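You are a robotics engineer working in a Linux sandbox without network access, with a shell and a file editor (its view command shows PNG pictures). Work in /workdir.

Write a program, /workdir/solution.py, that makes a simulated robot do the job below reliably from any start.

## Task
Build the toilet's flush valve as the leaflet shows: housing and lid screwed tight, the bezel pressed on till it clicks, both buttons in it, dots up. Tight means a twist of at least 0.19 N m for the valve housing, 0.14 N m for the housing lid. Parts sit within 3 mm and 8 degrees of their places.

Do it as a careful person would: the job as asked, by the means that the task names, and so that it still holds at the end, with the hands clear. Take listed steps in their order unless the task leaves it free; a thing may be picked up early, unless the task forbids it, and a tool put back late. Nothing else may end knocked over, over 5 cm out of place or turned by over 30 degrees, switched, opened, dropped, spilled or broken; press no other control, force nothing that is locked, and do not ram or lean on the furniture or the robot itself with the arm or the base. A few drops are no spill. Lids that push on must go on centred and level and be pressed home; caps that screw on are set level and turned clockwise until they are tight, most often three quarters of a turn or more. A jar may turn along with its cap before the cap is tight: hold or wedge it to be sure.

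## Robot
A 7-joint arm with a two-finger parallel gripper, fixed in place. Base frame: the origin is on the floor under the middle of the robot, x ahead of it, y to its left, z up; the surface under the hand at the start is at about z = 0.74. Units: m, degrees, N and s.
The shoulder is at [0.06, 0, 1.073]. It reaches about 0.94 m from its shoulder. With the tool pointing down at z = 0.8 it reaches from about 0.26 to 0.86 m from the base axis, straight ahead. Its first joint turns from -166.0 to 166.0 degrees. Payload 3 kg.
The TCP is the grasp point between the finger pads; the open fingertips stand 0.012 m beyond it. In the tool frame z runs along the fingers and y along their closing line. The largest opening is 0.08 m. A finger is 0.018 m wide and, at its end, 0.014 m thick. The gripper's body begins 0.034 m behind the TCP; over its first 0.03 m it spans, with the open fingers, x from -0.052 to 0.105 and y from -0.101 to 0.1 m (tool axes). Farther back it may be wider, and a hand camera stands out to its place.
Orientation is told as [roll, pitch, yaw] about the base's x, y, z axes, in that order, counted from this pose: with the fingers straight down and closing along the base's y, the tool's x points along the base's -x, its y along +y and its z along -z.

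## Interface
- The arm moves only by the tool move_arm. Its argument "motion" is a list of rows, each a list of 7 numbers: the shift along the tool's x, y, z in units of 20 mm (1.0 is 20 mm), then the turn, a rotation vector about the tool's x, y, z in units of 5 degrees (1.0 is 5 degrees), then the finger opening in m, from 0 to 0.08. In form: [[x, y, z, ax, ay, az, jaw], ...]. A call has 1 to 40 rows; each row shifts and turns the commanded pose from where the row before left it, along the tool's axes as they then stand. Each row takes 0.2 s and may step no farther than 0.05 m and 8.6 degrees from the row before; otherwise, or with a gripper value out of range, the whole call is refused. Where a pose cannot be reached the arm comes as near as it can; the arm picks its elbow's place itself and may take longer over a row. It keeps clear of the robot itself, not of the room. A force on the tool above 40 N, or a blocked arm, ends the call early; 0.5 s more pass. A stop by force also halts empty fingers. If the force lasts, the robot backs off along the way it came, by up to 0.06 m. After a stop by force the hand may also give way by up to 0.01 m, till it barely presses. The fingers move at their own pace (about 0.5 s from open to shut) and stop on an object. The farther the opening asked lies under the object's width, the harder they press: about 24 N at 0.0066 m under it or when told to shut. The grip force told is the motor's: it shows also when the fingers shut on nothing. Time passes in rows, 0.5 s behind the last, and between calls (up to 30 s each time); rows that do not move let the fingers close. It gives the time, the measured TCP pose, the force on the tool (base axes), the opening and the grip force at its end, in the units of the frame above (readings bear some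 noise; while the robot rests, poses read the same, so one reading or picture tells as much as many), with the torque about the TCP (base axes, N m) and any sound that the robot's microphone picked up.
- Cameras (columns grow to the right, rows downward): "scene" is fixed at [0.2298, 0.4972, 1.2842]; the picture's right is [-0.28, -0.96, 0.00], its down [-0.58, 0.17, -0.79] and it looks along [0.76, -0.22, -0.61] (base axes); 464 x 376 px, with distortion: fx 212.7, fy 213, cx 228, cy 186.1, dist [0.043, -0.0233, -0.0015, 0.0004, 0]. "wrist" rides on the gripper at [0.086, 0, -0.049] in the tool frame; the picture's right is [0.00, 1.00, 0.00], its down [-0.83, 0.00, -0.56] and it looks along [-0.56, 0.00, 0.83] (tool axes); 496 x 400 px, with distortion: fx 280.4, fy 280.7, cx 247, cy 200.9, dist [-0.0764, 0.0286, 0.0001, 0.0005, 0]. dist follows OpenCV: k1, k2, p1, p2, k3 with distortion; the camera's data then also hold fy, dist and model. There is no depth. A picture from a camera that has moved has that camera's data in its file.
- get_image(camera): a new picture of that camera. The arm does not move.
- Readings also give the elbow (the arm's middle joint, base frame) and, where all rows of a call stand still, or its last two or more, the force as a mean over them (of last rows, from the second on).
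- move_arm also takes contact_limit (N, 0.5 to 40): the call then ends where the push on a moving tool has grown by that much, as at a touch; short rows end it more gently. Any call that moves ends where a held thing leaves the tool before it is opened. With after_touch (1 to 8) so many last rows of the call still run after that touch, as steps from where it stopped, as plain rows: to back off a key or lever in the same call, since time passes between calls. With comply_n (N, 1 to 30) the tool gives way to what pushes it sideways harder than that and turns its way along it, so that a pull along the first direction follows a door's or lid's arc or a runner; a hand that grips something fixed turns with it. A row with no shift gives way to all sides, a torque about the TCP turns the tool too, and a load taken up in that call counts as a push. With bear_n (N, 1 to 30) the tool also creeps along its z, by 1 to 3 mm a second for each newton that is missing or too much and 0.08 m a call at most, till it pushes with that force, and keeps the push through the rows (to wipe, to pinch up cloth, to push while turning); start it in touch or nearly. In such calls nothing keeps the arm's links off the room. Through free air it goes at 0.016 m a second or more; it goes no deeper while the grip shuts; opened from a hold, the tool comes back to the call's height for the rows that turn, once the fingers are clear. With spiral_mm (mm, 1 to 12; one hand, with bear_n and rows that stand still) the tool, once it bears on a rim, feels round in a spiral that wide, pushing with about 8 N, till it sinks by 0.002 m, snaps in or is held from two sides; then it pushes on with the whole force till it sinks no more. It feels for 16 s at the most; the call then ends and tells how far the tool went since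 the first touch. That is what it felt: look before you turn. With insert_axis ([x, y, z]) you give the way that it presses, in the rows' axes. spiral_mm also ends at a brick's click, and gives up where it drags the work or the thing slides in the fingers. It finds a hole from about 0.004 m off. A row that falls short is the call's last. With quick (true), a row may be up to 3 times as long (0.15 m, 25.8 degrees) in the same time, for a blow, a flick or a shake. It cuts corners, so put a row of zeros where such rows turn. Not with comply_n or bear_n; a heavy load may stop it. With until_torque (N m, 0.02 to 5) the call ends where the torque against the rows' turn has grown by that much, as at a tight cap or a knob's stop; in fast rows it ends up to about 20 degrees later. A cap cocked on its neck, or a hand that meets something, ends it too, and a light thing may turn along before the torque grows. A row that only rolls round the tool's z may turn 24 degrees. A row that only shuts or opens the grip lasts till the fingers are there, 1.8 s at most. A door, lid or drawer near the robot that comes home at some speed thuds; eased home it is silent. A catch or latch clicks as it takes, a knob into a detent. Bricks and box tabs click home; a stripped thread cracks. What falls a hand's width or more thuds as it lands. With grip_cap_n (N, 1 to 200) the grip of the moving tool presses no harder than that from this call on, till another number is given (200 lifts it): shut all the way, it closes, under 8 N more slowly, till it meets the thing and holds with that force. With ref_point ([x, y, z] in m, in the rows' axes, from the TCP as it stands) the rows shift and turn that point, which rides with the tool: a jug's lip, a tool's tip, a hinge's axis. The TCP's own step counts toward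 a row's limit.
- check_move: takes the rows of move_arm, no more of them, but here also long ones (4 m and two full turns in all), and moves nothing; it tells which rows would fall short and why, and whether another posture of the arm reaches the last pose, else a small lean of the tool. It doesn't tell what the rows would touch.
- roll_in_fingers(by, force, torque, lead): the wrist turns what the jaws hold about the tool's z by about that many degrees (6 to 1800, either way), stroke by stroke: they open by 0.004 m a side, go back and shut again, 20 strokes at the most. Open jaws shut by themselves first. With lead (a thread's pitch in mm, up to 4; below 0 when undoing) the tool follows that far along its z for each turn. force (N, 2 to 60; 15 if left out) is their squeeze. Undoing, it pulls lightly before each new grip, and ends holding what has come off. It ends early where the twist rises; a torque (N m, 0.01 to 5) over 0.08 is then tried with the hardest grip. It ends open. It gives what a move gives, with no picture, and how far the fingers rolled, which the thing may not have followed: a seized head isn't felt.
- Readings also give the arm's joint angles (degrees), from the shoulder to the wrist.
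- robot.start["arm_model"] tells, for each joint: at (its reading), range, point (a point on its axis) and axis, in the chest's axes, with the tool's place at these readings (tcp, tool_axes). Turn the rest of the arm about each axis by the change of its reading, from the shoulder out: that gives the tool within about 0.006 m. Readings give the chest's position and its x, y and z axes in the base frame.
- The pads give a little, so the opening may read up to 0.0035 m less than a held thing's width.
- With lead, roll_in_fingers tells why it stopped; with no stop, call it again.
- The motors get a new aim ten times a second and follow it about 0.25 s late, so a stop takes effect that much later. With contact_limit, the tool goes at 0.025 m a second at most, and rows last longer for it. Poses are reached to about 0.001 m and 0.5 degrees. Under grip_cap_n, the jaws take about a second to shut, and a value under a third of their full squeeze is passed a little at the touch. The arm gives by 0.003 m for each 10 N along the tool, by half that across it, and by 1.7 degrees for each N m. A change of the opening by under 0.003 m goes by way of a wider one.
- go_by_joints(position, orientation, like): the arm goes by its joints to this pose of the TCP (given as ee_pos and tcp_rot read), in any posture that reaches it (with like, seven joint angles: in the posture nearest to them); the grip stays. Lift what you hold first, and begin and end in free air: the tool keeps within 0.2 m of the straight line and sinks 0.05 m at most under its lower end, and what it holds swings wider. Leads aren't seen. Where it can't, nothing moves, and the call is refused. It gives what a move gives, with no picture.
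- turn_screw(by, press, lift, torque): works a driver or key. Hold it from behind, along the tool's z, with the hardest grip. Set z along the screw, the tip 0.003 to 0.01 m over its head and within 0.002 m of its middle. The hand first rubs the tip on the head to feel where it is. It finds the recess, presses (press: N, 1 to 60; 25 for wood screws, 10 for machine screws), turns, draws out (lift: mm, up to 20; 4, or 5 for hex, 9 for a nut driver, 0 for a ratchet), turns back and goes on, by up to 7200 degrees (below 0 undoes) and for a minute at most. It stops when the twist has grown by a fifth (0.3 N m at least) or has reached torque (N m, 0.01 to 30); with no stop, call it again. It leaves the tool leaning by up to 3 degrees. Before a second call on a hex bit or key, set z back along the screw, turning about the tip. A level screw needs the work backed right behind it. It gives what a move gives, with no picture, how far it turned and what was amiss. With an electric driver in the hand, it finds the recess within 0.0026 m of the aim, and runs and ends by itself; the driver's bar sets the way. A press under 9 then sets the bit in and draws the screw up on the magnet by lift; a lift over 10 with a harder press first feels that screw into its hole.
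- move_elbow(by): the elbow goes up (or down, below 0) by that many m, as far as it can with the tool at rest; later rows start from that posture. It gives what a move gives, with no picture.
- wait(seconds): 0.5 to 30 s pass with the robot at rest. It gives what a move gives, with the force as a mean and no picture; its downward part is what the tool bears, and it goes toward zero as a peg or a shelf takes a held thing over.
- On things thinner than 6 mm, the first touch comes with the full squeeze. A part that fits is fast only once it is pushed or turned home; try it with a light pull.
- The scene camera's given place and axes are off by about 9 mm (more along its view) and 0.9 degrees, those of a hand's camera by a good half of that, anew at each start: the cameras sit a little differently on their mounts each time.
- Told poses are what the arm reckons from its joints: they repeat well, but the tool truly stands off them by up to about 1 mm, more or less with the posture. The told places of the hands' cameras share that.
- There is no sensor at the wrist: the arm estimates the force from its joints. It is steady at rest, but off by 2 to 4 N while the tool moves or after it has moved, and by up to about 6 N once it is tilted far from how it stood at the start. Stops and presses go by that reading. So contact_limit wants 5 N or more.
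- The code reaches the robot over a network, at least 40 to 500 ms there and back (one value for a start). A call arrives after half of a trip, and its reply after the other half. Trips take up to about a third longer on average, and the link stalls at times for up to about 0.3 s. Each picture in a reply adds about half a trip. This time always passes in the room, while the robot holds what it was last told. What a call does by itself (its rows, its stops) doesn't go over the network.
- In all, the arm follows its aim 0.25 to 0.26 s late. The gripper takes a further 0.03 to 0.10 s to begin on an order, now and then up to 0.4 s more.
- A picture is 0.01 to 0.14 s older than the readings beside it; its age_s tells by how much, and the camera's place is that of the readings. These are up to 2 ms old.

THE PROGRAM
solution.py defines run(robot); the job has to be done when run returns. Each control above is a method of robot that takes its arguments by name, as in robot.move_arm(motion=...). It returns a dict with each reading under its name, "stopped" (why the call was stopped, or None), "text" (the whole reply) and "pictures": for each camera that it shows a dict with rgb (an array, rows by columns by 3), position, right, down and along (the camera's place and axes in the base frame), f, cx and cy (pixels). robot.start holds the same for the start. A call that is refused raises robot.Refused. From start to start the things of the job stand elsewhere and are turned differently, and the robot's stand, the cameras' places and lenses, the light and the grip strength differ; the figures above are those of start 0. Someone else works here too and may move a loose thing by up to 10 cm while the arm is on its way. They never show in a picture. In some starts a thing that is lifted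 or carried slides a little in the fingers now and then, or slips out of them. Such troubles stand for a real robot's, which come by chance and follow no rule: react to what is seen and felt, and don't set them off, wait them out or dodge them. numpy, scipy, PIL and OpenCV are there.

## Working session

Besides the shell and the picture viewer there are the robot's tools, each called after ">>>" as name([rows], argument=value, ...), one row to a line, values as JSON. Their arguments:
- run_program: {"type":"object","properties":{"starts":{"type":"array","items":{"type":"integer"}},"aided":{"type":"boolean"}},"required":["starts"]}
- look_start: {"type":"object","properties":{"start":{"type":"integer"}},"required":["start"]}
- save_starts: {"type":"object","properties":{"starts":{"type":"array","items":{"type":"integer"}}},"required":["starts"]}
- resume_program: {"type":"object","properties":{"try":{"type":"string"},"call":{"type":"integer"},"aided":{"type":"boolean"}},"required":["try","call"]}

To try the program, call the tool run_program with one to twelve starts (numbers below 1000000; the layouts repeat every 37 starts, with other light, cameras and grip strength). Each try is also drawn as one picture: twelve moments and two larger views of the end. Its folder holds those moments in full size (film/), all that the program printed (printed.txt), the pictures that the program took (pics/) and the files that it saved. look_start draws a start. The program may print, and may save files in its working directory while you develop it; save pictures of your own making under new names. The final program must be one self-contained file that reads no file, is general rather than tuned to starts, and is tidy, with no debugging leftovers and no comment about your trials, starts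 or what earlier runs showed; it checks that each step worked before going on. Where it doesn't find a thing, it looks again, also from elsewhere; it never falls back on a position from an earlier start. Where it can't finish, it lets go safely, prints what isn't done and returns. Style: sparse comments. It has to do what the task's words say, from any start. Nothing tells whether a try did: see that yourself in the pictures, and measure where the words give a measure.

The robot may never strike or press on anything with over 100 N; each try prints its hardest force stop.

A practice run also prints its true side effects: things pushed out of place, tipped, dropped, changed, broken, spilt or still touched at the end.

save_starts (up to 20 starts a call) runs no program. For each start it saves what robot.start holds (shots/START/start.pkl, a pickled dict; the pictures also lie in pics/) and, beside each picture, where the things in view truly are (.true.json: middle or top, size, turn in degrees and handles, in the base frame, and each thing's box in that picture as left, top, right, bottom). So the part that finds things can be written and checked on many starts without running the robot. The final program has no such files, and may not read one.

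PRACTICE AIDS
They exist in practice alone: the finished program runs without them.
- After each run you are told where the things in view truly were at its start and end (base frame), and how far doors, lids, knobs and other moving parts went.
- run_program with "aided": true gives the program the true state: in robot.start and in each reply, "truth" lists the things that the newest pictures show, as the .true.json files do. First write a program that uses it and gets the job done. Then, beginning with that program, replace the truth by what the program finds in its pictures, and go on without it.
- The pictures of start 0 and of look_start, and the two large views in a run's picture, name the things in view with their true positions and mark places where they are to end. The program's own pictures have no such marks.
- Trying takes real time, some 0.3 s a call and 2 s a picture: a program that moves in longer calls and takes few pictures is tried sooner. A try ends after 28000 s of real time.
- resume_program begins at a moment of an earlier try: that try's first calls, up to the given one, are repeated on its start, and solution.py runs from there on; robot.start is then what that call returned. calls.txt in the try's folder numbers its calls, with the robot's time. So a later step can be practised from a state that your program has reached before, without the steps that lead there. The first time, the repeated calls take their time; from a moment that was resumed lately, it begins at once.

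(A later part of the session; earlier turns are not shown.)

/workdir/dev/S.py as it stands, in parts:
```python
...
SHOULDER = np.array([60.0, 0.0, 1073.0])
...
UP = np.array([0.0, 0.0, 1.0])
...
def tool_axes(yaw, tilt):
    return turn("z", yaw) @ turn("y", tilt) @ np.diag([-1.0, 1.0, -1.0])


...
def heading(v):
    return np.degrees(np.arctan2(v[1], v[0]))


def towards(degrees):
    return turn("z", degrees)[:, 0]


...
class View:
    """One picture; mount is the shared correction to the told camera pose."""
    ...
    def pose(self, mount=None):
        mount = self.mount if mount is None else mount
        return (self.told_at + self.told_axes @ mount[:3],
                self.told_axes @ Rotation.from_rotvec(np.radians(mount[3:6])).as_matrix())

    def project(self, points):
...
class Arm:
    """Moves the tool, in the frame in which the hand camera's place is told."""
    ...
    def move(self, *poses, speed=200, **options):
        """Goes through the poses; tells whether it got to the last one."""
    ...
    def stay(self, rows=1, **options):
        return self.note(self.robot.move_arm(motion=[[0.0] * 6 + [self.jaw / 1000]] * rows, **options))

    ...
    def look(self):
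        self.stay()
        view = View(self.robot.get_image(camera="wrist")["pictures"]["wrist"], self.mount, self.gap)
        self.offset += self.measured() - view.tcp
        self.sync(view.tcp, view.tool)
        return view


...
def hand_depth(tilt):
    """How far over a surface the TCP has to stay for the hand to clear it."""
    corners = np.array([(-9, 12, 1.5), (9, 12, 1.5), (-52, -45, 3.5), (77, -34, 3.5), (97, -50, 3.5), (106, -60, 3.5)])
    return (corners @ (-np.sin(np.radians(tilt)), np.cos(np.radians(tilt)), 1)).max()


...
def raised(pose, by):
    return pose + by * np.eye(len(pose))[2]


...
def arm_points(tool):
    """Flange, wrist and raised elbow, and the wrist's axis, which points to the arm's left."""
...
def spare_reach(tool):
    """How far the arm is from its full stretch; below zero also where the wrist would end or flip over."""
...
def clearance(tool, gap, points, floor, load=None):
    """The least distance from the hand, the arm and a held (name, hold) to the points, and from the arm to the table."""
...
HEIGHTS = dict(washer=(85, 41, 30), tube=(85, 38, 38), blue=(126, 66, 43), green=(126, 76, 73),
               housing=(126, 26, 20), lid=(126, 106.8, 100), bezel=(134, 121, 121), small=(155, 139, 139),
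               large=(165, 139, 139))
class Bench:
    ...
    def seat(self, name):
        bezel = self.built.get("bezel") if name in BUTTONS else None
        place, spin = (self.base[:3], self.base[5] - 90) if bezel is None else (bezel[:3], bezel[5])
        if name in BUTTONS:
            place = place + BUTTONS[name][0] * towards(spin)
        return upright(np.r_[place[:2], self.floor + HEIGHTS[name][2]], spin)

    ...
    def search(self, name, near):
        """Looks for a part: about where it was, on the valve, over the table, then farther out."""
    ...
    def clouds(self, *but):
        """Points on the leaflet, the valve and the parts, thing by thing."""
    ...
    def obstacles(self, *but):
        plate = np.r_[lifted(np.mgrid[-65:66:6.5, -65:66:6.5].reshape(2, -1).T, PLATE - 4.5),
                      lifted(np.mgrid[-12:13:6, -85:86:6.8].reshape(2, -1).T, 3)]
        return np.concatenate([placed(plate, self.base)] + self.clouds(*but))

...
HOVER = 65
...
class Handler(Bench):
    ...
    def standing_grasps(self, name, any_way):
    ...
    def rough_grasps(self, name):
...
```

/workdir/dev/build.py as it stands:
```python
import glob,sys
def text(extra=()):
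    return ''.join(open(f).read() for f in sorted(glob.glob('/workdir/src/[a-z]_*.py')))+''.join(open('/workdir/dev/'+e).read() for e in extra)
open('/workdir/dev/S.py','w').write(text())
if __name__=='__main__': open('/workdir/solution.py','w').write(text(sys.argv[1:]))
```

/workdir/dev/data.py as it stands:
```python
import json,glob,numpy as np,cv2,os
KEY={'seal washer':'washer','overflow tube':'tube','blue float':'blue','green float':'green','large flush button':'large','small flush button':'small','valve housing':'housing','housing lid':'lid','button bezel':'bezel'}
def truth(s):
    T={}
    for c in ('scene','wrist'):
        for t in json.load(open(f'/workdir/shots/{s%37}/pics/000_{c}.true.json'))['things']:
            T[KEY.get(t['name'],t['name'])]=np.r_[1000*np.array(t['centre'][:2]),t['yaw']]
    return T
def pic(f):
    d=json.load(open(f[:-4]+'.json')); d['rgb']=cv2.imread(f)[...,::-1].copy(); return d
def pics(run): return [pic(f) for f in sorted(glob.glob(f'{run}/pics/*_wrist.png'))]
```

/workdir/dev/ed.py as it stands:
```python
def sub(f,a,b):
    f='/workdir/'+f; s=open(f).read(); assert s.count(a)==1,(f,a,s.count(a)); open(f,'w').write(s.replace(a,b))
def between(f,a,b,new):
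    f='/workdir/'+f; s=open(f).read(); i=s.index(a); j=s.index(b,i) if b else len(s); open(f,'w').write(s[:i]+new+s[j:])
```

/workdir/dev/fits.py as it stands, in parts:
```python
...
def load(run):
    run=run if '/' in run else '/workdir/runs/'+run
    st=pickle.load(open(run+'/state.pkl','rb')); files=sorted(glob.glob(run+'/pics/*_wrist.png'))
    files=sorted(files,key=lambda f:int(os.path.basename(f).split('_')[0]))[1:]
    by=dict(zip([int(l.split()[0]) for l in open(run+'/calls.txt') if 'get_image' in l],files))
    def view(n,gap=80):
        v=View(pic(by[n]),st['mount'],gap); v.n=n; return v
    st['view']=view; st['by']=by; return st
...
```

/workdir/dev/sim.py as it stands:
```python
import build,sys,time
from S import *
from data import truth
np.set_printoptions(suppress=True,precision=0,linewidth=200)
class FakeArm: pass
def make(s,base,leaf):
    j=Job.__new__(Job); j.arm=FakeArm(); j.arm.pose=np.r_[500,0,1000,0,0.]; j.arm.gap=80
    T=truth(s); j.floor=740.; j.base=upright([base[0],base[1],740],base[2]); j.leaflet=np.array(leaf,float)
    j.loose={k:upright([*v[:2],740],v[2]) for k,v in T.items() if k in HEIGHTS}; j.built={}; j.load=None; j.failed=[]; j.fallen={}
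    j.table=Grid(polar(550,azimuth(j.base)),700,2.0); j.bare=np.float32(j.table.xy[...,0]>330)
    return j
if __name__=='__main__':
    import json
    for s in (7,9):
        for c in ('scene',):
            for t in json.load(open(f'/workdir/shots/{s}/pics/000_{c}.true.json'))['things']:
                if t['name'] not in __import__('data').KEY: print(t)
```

```bash
cd /workdir; cat > dev/tq.py <<'E'
import re,sys,glob,numpy as np
for r in sorted(sum((glob.glob(f'/workdir/runs/{p}') for p in sys.argv[1:]),[])):
    txt=open(r+'/log.txt').read()
    for m in list(re.finditer(r'> screw (\w+) \n(.*?)\n> inspect',txt,re.S))[:2]:
        out=[]
        for l in m[2].split('\n'):
            t=re.search(r'Tz (\S+)',l)
            if not t: continue
            t=round(100*float(t[1]))
            if "'grip_cap_n': 200" in l: out.append(f'| o{t}')
            elif "until_torque" in l: out.append(f'run{t}'+('!' if 'torque' in l.split('gap')[1] else ''))
            elif ' mv1 ' in l: out.append(f'{t}')
        print(r.split('/')[-1][4:],m[1][:3],' '.join(out)[:210])
E
python3 dev/tq.py "021_*" "022_*"
```

```text
start12 hou | o-13 run-1 9 1 0 -1 | o-1 run0 12 6 -15 1 | o0 run-24! 31 24 25 54 | o0
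start12 lid | o13 run-3 7 -21 3 -11 | o-8 run9 10 5 0 -3 | o1 run4 5 -2 -4 19 | o5 run-4! 67 37 12 48 | o-6
start13 hou | o-2 run9 17 -5 0 4 | o4 run-10 8 7 4 11 | o3 run-13! 63 60 20 12 | o2
start13 lid | o3 run10 -18 -16 -19 4 | o-6 run2 12 0 1 0 | o-5 run11 7 8 6 9 | o5 run-8! 56 18 53 93 | o5
start14 hou | o2 run-6 -10 2 -4 -8 | o-16 run-5 -8 -4 -5 -16 | o-6 run-28! 38 9 19 41 19 8 48 37 27 | o-4
start14 lid | o-12 run-18 -11 -6 -4 -9 | o-2 run-12 4 -9 -25 -6 | o-4 run-20 -20 -1 -3 1 | o-7 run-29! 17 12 19 56 32 11 26 | o-19
start16 hou | o-2 run-20 -33 -19 -22 -11 | o-19 run-21 -7 -17 -19 -26 | o-28 run-29 27 36 19 2 29 27 8 -3 27 | o-34 run-48! 30 -8 -3 51 60 41 | o-43
start16 lid | o-19 run-37 -32 -24 -12 -26 | o-37 run-19 -26 -26 -26 -31 | o-28 run-30 -24 -26 -32 -15 | o-22 run-24! 42 50 55 30 | o-22
start17 hou | o6 run6 26 13 15 10 4 | o1 run2 -1 5 7 -9 | o-11 run-12! 49 35 29 65 | o-3
start17 lid | o11 run6 12 2 4 12 | o16 run5 2 18 5 4 | o12 run4 -9 -2 11 18 | o17 run-5! 61 56 28 72 | o9
start18 hou | o5 run-26 6 -2 1 -7 | o-9 run-6 -6 -1 -16 2 | o-6 run-19! 30 65 41 26 | o-18
start18 lid | o7 run2 4 -5 10 -5 | o-10 run-4 4 -2 -6 -11 | o-3 run-19 4 5 1 -2 | o-10 run0! 47 46 29 67 | o-5
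start19 hou | o-24 run0 -19 2 -18 -3 | o-20 run-6 -1 -18 -22 -10 | o-11 run-16! 70 44 45 60 | o1
start19 lid | o-17 run-1 -13 -7 1 -6 | o-8 run-2 -9 -4 -1 -17 | o-12 run-12 -19 -10 -2 2 | o-17 run-22! 41 56 49 41 | o-9
start20 hou | o22 run41 34 31 32 21 24 27 27 14 10 26 30 30 35 | o26
start20 hou | o13 run37 26 26 33 33 38 | o9
start21 hou | o15 run5 8 13 10 11 | o7 run9 4 5 12 10 | o5 run-7! 37 51 58 31 | o10
start21 lid | o13 run8 4 1 1 9 | o5 run1 5 15 6 8 | o12 run4 9 8 4 17 | o14 run-9! 51 34 77 53 | o5
start22 hou | o8 run14! 29 11 30 1 28 10 12 | o19 run13 29 3 39 11 10 15 9 | o8 run11! 47 110 69 53 | o12
start22 lid | o19 run17 1 11 12 29 | o16 run28 25 8 31 25 15 8 12 12 | o-4 run17 37 31 55 92 | o22
start25 hou | o-16 run2 14 -7 -3 17 | o15 run-3 -2 10 7 13 | o24 run-2! 48 47 20 60 | o11
start25 lid | o1 run-7 -8 -12 15 10 | o3 run2 -13 7 -8 0 | o-6 run18 3 -13 8 5 | o-2 run-12! 51 27 55 66 | o-9
start0 hou | o8 run10 25 5 8 10 | o5 run13 27 3 -6 -2 | o-1 run-4! 81 64 25 83 | o0
start0 lid | o12 run19 17 17 1 7 | o9 run10 19 9 13 13 | o12 run17 18 11 19 14 22 18 24 77 | o20
start15 hou | o8 run-15 -6 4 1 9 | o5 run20 17 12 7 11 | o15 run-27! 77 52 32 78 | o-7
start15 lid | o2 run6 7 5 4 8 | o2 run-1 -3 -16 -10 -4 | o12 run-3 -12 -13 -1 20 | o1 run-18! 59 50 39 79 | o2
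start26 hou | o-9 run-6 -14 8 21 7 | o-4 run-7 -3 0 12 17 | o9 run-45! 44 35 31 63 | o4
start26 lid | o-6 run3 6 2 -12 -19 | o-18 run-3 3 -3 -3 1 | o5 run0 1 -2 -8 3 | o-8 run-10! 48 31 14 49 | o-15
start27 hou | o19 run19 8 7 19 8 | o18 run4 -1 15 18 22 | o14 run7! 43 35 61 40 | o22
start27 lid | o22 run8 15 18 5 19 | o14 run22 24 14 19 12 10 | o21 run36 25 20 32 23 29 54 | o25
start28 hou | o1 run8 -4 28 6 2 | o1 run-18 -19 -16 -2 5 | o2 run3! 35 55 63 68 | o9
start28 lid | o8 run13 4 5 9 10 | o10 run2! 4 10 7 0 | o14 run9 14 15 6 1 | o0 run-14! 63 57 34 60 | o9
start30 hou | o8 run3 7 -21 -6 2 | o2 run-10 -6 -1 4 16 | o1 run-9! 20 44 24 30 45 | o5
start30 lid | o4 run-14 -8 -10 2 2 | o-6 run6 -4 18 0 -9 | o2 run13 1 -8 3 14 | o-5 run-31! 35 26 73 26 | o1
start31 hou | o-12 run6 8 11 22 2 | o6 run10 19 16 23 -10 | o-9 run37! 61 67 40 23 | o4
start31 lid | o8 run-1 10 3 3 6 | o-3 run-12 1 -5 3 10 | o5 run-5 10 11 11 2 | o-9 run-9! 54 31 16 33 | o-13
start32 hou | o-36 run-23 -23 -25 -16 -12 | o-36 run-25 -20 -22 -24 -16 | o-25 run-4 -5 -4 25 15 | o-38 run5 -6 38 30 2 22 31 12 6 2 | o-28 run-41! 24 -9 29 26 24 7 47 28 16 -10 24 | o-12 run-55! 21 1 9 47 20 -15 45 22 32 
start32 hou | o-26 run-23 -5 34 33 9 -3 30 25 7 | o-22 run-44! 25 11 14 33 17 -14 | o-20 run-9 -8 34 45 18 -9 30 25 -9 | o-39 run-48! 10 6 -7 33 | o-44 run1 5 29 26 2 1 | o-36 run-47! 29 -1 -6 56 24 -9 52 | o-15
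start33 hou | o5 run9 -7 6 -5 14 | o7 run13 6 0 8 10 | o14 run-11! 38 55 37 13 | o3
start33 lid | o11 run4 4 2 -2 1 | o1 run11 1 3 -1 9 | o4 run-1 20 7 11 13 | o5 run-20! 34 30 63 44 | o-11
start34 hou | o-3 run7 3 6 14 9 | o7 run0 10 11 3 9 | o8 run-9! 22 46 51 26 | o-2
start34 lid | o4 run2 6 -1 15 8 | o10 run1 4 3 -1 -4 | o-2 run2 4 -1 6 13 | o5 run-25! 52 32 63 56 | o0
start36 hou | o-11 run-8 -8 -11 -6 -4 | o-1 run-17 -10 -12 -11 -10 | o0 run-31! 60 29 15 29 | o1
start36 lid | o4 run-2 -3 -5 -14 6 | o7 run-20 -15 -26 4 -15 | o-11 run1 -1 -1 -6 -5 | o-16 run-25! 19 36 24 52 | o-18
```

```bash
cd /workdir/dev; cat > lay.py <<'E'
import pickle,glob
L={}
for run in sorted(sum((glob.glob(f'/workdir/runs/{k}_*') for k in ('014','018','021','022')),[])):
    st=pickle.load(open(run+'/state.pkl','rb')); L[int(run.split('start')[1])]=(st['base'][[0,1,5]],st['leaflet'])
pickle.dump(L,open('layouts.pkl','wb')); print(len(L))
E
python3 lay.py; cat > g8.py <<'E'
from sim import *
import pickle
L=pickle.load(open('layouts.pkl','rb')); order=list(HEIGHTS)
def parts(tool,gap,points):
    axes = tool_axes(*tool[3:]); local = (points - tool[:3]) @ axes; local[:, 1] = np.abs(local[:, 1])
    boxes = [((-33, 0, -125), (32, 102, -34)), ((-52, 0, -125), (0, 102, -43)), ((32, 0, -85), (106, 28, -34)),
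             ((-10, gap / 2, -9), (10, gap / 2 + 17, 12)), ((-11, gap / 2, -36), (11, gap / 2 + 32, -9))]
    d = [np.linalg.norm(local - np.clip(local, *box), axis=1).min() for box in boxes]
    flange, wrist, elbow, left = arm_points(tool)
    for start, end, radius in ((tool[:3] - 135 * axes[:, 2], flange - 45 * axes[:, 2], 58), (flange, wrist, 60),
                               (wrist, elbow, 70), (wrist + 85 * left, 0.6 * wrist + 0.4 * elbow + 50 * left, 62)):
        share = np.clip((points - start) @ (end - start) / np.sum((end - start) ** 2), 0, 1)
        d += [np.linalg.norm(points - start - np.outer(share, end - start), axis=1).min() - radius]
    return np.array(d)
def case(s,name,nb,at=None):
    j=make(s,*L[s])
    for k in order[:nb]: j.built[k]=j.seat(k); j.loose.pop(k)
    if at: j.loose[name][:2]=at
    pts=j.obstacles(name); out=[]
    for g in list(j.rough_grasps(name))+list(j.standing_grasps(name,True)):
        r=min(spare_reach(g.tool),spare_reach(raised(g.tool,HOVER)))
        if r>-0.5: out.append((min(clearance(raised(g.tool,b),g.jaw,pts,740) for b in (0,32,65)),r,g))
    out.sort(key=lambda o:-o[0]); print('---',s,name,'built',nb,j.loose[name],'base',j.base[:2],'leaf',j.leaflet,len(out))
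    for c,r,g in out[:4]: print(round(c,1),round(r),g.tool,g.square,parts(g.tool,g.jaw,pts))
    return j
if __name__=='__main__':
    case(12,'large',0);case(12,'large',4);case(24,'washer',0);case(35,'green',3,(893,44));case(35,'green',0,(893,44))
E
python3 g8.py
```

```text
37
--- 12 large built 0 [823. 133. 740.   0.   0.  78.] base [700. 101.] leaf [904.  84.   9.] 267
6.7 46 [ 821.  126.  769. -102.   30.] True [  7.   7.   9.  13.  24.  69.  79.  69. 118.]
5.0 46 [ 821.  126.  769. -102.   35.] True [  7.   5.  16.  13.  23.  67.  75.  68. 119.]
3.2 40 [821. 126. 769.  78. -15.] True [  4.   3.  31.  13.  27.  59.  84.  74. 111.]
2.6 50 [ 817.  125.  769. -102.   30.] True [  3.   3.  10.   9.  22.  65.  79.  69. 117.]
--- 12 large built 4 [823. 133. 740.   0.   0.  78.] base [700. 101.] leaf [904.  84.   9.] 267
1.4 62 [823. 133. 762.  58. -25.] False [ 3.  7.  1. 15. 19. 29. 16.  6. 62.]
0.2 44 [823. 133. 761.  68. -15.] False [ 1.  0. 20. 13. 20. 46. 29. 19. 67.]
0.0 21 [823. 133. 754.  78.   0.] False [ 0.  0. 42. 12. 16. 20. 40. 30. 71.]
0.0 22 [823. 133. 760.  78.   0.] False [ 0.  0. 47. 12. 20. 25. 45. 35. 75.]
--- 24 washer built 0 [908. 202. 740.   0.   0. 112.] base [700.  49.] leaf [892. -84.   9.] 13
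0.0 2 [908. 202. 756. 163.  40.] True [ 0. 18. 29. 36. 15. 63. 81. 67. 58.]
0.0 6 [908. 202. 756. 163.  45.] True [ 0. 19. 31. 36. 16. 68. 73. 61. 50.]
0.0 3 [908. 202. 756. 173.  35.] True [ 0.  3. 35. 37. 13. 49. 72. 59. 72.]
0.0 7 [908. 202. 756. 173.  40.] True [ 0.  6. 33. 37. 13. 54. 60. 48. 60.]
--- 35 green built 3 [893.  44. 740.   0.   0.   4.] base [700.  49.] leaf [928.  96.   7.] 63
0.0 1 [893.  44. 759. -27. -15.] True [ 0.  0. 24.  7. 10. 37. 31. 16. 37.]
0.0 5 [893.  44. 759. -17. -15.] True [ 4.  0. 22. 13. 17. 41. 27. 14. 36.]
0.0 7 [893.  44. 759.  -7. -15.] True [ 0.  9. 22. 16. 26. 46. 25. 12. 36.]
0.0 7 [893.  44. 759.   3. -15.] True [ 0.  4. 23. 23. 35. 51. 24. 12. 38.]
--- 35 green built 0 [893.  44. 740.   0.   0.   4.] base [700.  49.] leaf [928.  96.   7.] 63
0.0 1 [893.  44. 759. -27. -15.] True [ 0.  0. 24.  7. 10. 37. 69. 57. 58.]
0.0 5 [893.  44. 759. -17. -15.] True [ 4.  0. 22. 13. 17. 41. 66. 55. 61.]
0.0 7 [893.  44. 759.  -7. -15.] True [ 0.  9. 22. 16. 26. 46. 63. 53. 63.]
0.0 7 [893.  44. 759.   3. -15.] True [ 0.  4. 23. 23. 35. 51. 63. 53. 66.]
```

```bash
cd /workdir/dev; cat > g9.py <<'E'
from g8 import *
j=case(24,'washer',0)
cl=j.clouds('washer'); print(len(cl))
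for yaw in range(140,215,10):
  for tilt in (30,35,40,45,50,53):
    t=np.r_[908,202,740+hand_depth(tilt),yaw,tilt]; r=min(spare_reach(t),spare_reach(raised(t,65)))
    _,w,e,l=arm_points(t)
    print(yaw,tilt,round(r),round(716.4-np.linalg.norm(w-SHOULDER)),parts(t,59,cl[0]))
E
python3 g9.py
```

```text
--- 24 washer built 0 [908. 202. 740.   0.   0. 112.] base [700.  49.] leaf [892. -84.   9.] 13
0.0 2 [908. 202. 756. 163.  40.] True [ 0. 18. 29. 36. 15. 63. 81. 67. 58.]
0.0 6 [908. 202. 756. 163.  45.] True [ 0. 19. 31. 36. 16. 68. 73. 61. 50.]
0.0 3 [908. 202. 756. 173.  35.] True [ 0.  3. 35. 37. 13. 49. 72. 59. 72.]
0.0 7 [908. 202. 756. 173.  40.] True [ 0.  6. 33. 37. 13. 54. 60. 48. 60.]
10
140 30 -30 -30 [ 16.  43.  14.  36.  23.  64. 107. 114. 174.]
140 35 -26 -26 [ 20.  45.  15.  36.  23.  73. 119. 119. 175.]
140 40 -22 -22 [ 23.  48.  18.  36.  24.  80. 128. 124. 175.]
140 45 -20 -20 [ 27.  50.  19.  36.  25.  87. 135. 128. 174.]
140 50 -18 -18 [ 30.  51.  20.  36.  26.  93. 141. 132. 171.]
140 53 -17 -17 [ 33.  52.  21.  36.  26.  96. 144. 135. 170.]
150 30 -19 -19 [  3.  31.  21.  35.  19.  59. 103. 113. 170.]
150 35 -14 -14 [  7.  32.  21.  34.  19.  67. 114. 117. 170.]
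150 40 -9 -9 [ 11.  34.  23.  34.  19.  73. 123. 120. 169.]
150 45 -6 -6 [ 15.  36.  25.  35.  20.  79. 129. 122. 165.]
150 50 -4 -4 [ 19.  38.  26.  35.  20.  85. 133. 125. 161.]
150 53 -2 -2 [ 22.  39.  26.  35.  20.  88. 136. 127. 159.]
160 30 -11 -11 [  0.  18.  29.  36.  15.  53.  97. 111. 167.]
160 35 -5 -5 [  0.  21.  27.  36.  16.  59. 108. 114. 167.]
160 40 0 0 [  0.  22.  28.  36.  17.  66. 117. 115. 162.]
160 45 4 4 [  2.  23.  29.  35.  18.  71. 122. 116. 157.]
160 50 7 7 [  7.  24.  30.  35.  18.  75. 126. 118. 152.]
160 53 -1 8 [  9.  26.  31.  35.  18.  78. 127. 119. 149.]
170 30 -5 -5 [  0.   5.  35.  36.  13.  46.  90. 109. 165.]
170 35 1 1 [  0.   7.  33.  36.  13.  52. 100. 110. 162.]
170 40 6 6 [  0.  10.  32.  36.  13.  57. 109. 110. 157.]
170 45 10 10 [  0.  12.  33.  37.  13.  62. 116. 112. 153.]
170 50 -1 12 [  0.  12.  34.  37.  14.  65. 119. 112. 148.]
170 53 -1 13 [  0.  13.  34.  37.  14.  68. 120. 111. 144.]
180 30 -1 -1 [  0.   0.  38.  39.  13.  38.  83. 107. 162.]
180 35 5 5 [  0.   0.  37.  39.  12.  43.  92. 108. 160.]
180 40 9 9 [  0.   0.  36.  39.  11.  47. 100. 108. 156.]
180 45 -1 13 [  0.   2.  36.  40.  11.  51. 107. 113. 161.]
180 50 -1 14 [  0.   2.  36.  40.  11.  55. 112. 110. 155.]
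180 53 -1 5 [  0.   2.  36.  40.  11.  57. 104.  96. 122.]
190 30 1 1 [  0.   0.  37.  43.  17.  29.  74. 106. 160.]
190 35 7 7 [  0.   0.  37.  43.  17.  34.  83. 108. 161.]
190 40 11 11 [  0.   0.  37.  44.  16.  37.  90. 109. 160.]
190 45 -1 12 [  0.   0.  37.  45.  15.  41.  96. 117. 169.]
190 50 -20 -20 [  0.   0.  37.  45.  15.  43.  87.  77. 107.]
190 53 -1 2 [  0.   0.  37.  45.  15.  45. 104. 132. 179.]
200 30 1 1 [  0.   0.  36.  50.  26.  20.  65. 105. 156.]
200 35 7 7 [  0.   0.  34.  50.  25.  24.  73. 109. 159.]
200 40 11 11 [  0.   0.  33.  50.  25.  27.  80. 112. 162.]
200 45 -1 13 [  0.   0.  32.  51.  25.  30.  86. 104. 155.]
200 50 -1 5 [  0.   0.  32.  51.  25.  32.  90. 127. 163.]
200 53 -1 -16 [  0.   0.  32.  51.  24.  33.  93. 131. 121.]
210 30 -1 -2 [  0.   0.  35.  57.  35.  11.  56. 101. 149.]
210 35 -1 4 [  0.   0.  32.  57.  34.  14.  63. 107. 151.]
210 40 -1 8 [  0.   0.  28.  57.  33.  16.  70. 110. 153.]
210 45 -1 12 [  0.   0.  27.  58.  33.  19.  75. 107. 154.]
210 50 -1 14 [  0.   0.  25.  59.  33.  20.  79. 108. 155.]
210 53 -1 14 [  0.   0.  25.  58.  32.  22.  82. 111. 156.]
```

View /workdir/runs/021_start24/film.png

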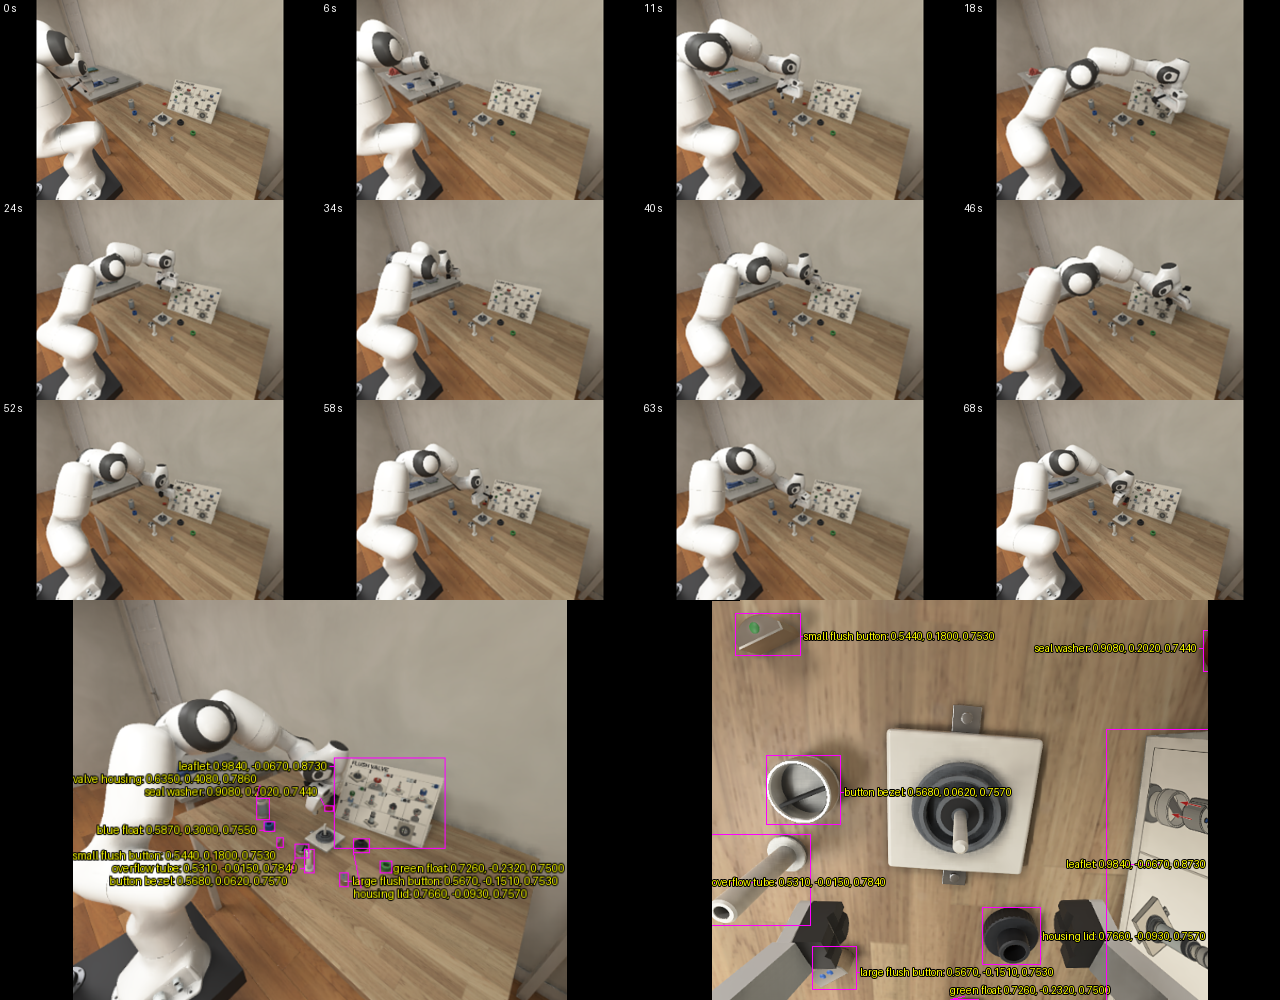

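```bash
cd /workdir/dev; cat > x_hand.py <<'E'

def run(robot):
    import pickle
    arm=Arm(robot); arm.look(); out=[]
    P=robot.start['pictures']['scene']; eye=1000*np.array(P['position']); al=np.array(P['along']); h=heading(al)
    p=eye+260*towards(h); p[2]=eye[2]-90
    arm.move(np.r_[arm.pose[:2],p[2],arm.pose[3:]])
    for yaw,z in ((h,0),(h+45,0),(h+90,0),(h+180,0),(h+90,-170),(h,-170)):
        arm.move(np.r_[p[:2],p[2]+z,yaw,0]); arm.stay(2)
        out.append((arm.pose.copy(),robot.get_image(camera='scene')['pictures']['scene']))
    pickle.dump(out,open('hand.pkl','wb'))
E
python3 build.py x_hand.py
```

```text
(no output)
```

>>> run_program(starts=[0], aided=true)

```text
start 0: the program ran to its end; ended at 26 s after 21 calls; force stops 0; side effects: none; picture: runs/023_start0/film.png
truly, at the start (base frame, m): seal washer middle [0.584, 0.014, 0.744], turned 7.0 degrees; overflow tube middle [0.637, 0.313, 0.784], turned -166.0 degrees; blue float middle [0.546, 0.519, 0.755], turned -157.0 degrees; green float middle [0.557, 0.272, 0.75], turned -138.0 degrees; large flush button middle [0.777, -0.094, 0.753], turned -15.0 degrees; small flush button middle [0.639, 0.376, 0.753], turned -132.0 degrees; valve housing middle [0.778, -0.008, 0.786], turned 154.0 degrees; housing lid middle [0.783, 0.217, 0.757], turned 145.0 degrees; button bezel middle [0.775, 0.363, 0.757], turned 35.0 degrees
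truly, at the end (base frame, m): seal washer middle [0.584, 0.014, 0.744], turned 7.0 degrees; overflow tube middle [0.637, 0.313, 0.784], turned -166.0 degrees; blue float middle [0.546, 0.519, 0.755], turned -157.0 degrees; green float middle [0.557, 0.272, 0.75], turned -138.0 degrees; large flush button middle [0.777, -0.094, 0.753], turned -15.0 degrees; small flush button middle [0.639, 0.376, 0.753], turned -132.0 degrees; valve housing middle [0.778, -0.008, 0.786], turned 154.0 degrees; housing lid middle [0.783, 0.217, 0.757], turned 145.0 degrees; button bezel middle [0.775, 0.363, 0.757], turned 35.0 degrees
```

```bash
cd /workdir/dev; cat > h1.py <<'E'
import pickle,glob,itertools
from S import *
out=pickle.load(open(sorted(glob.glob('../runs/*/hand.pkl'))[-1],'rb')); ims=[]
B=[((-33,-102,-125),(32,102,-34)),((-52,-102,-125),(0,102,-43)),((32,-28,-85),(106,28,-34))]
for pose,P in out:
    v=View(P); K=3; im=cv2.resize(P['rgb'][...,::-1],None,fx=K,fy=K,interpolation=cv2.INTER_CUBIC); A=tool_axes(*pose[3:])
    for (lo,hi),col in zip(B,((0,0,255),(255,0,0),(0,200,0))):
        C=np.array(list(itertools.product(*zip(lo,hi))),float); uv=np.int32((v.project(pose[:3]+C@A.T)+.5)*K)
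        for i,j in itertools.combinations(range(8),2):
            if (C[i]!=C[j]).sum()==1: cv2.line(im,tuple(uv[i]),tuple(uv[j]),col,1)
    c=np.int32(v.project(pose[:3]+60*UP)*K); im=cv2.copyMakeBorder(im,400,400,400,400,0); ims.append(im[c[1]+400-230:c[1]+400+230,c[0]+400-340:c[0]+400+340])
cv2.imwrite('../view/a.png',np.vstack([np.hstack(ims[i:i+2]) for i in (0,2,4)]))
E
python3 h1.py
```

```text
(no output)
```

View /workdir/view/a.png

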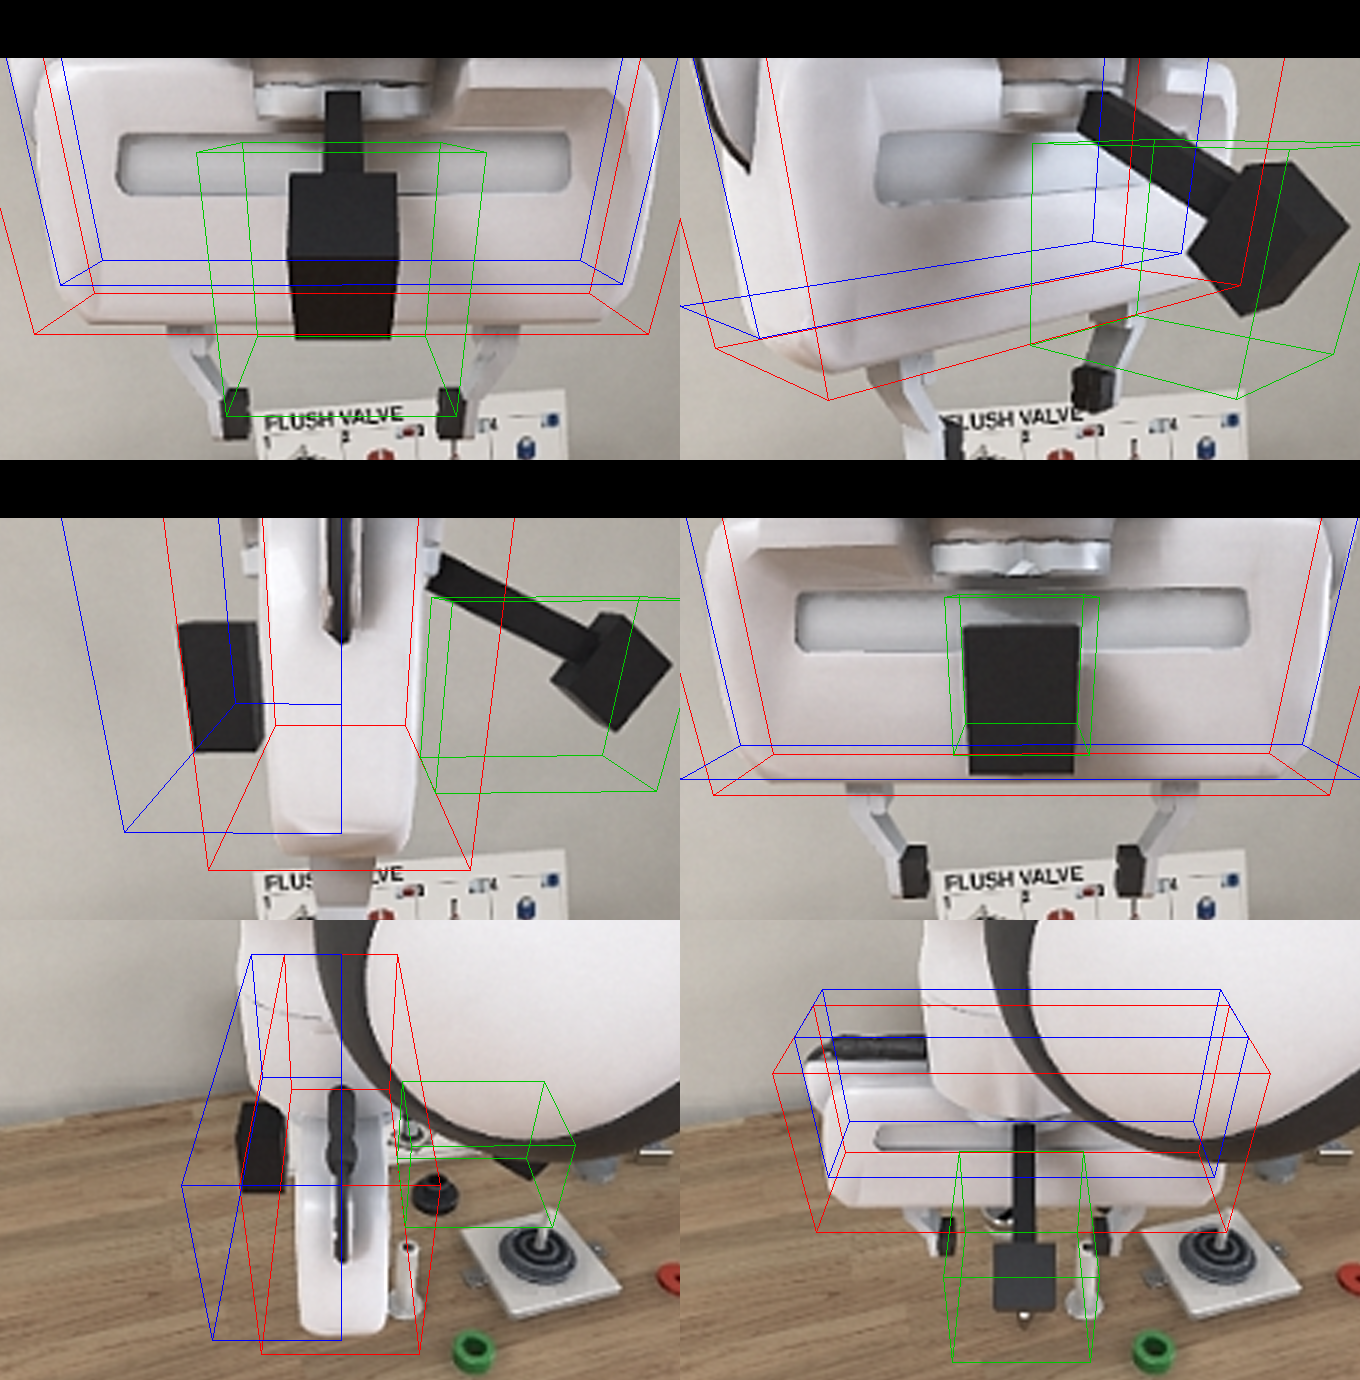

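```bash
cd /workdir/dev; python3 - <<'E'
from ed import *
sub('src/h_plan.py','''    boxes = [((-33, 0, -125), (32, 102, -34)), ((-52, 0, -125), (0, 102, -43)), ((32, 0, -85), (106, 28, -34)),
             ((-10, gap / 2, -9), (10, gap / 2 + 17, 12)), ((-11, gap / 2, -36), (11, gap / 2 + 32, -9))]
''','''    boxes = [((-20, 0, -160), (20, 102, -34)), ((-28, 0, -160), (28, 55, -60)), ((-52, 0, -88), (0, 17, -43)),
             ((0, 0, -100), (106, 15, -34)), ((-10, gap / 2, -9), (10, gap / 2 + 17, 12)),
             ((-11, gap / 2, -36), (11, gap / 2 + 32, -9))]
''')
s=open('h1.py').read(); i=s.index('B=['); j=s.index('\n',i)
s=s[:i]+'B=[((-20,-102,-160),(20,102,-34)),((-52,-17,-88),(0,17,-43)),((0,-15,-100),(106,15,-34)),((-28,-55,-160),(28,55,-60)),((-10,40,-9),(10,57,12)),((-11,40,-36),(11,72,-9))]'+s[j:].replace('(0,200,0))','(0,200,0),(0,200,200),(200,0,200),(200,0,200))')
open('h1.py','w').write(s)
E
python3 build.py; python3 h1.py
```

```text
(no output)
```

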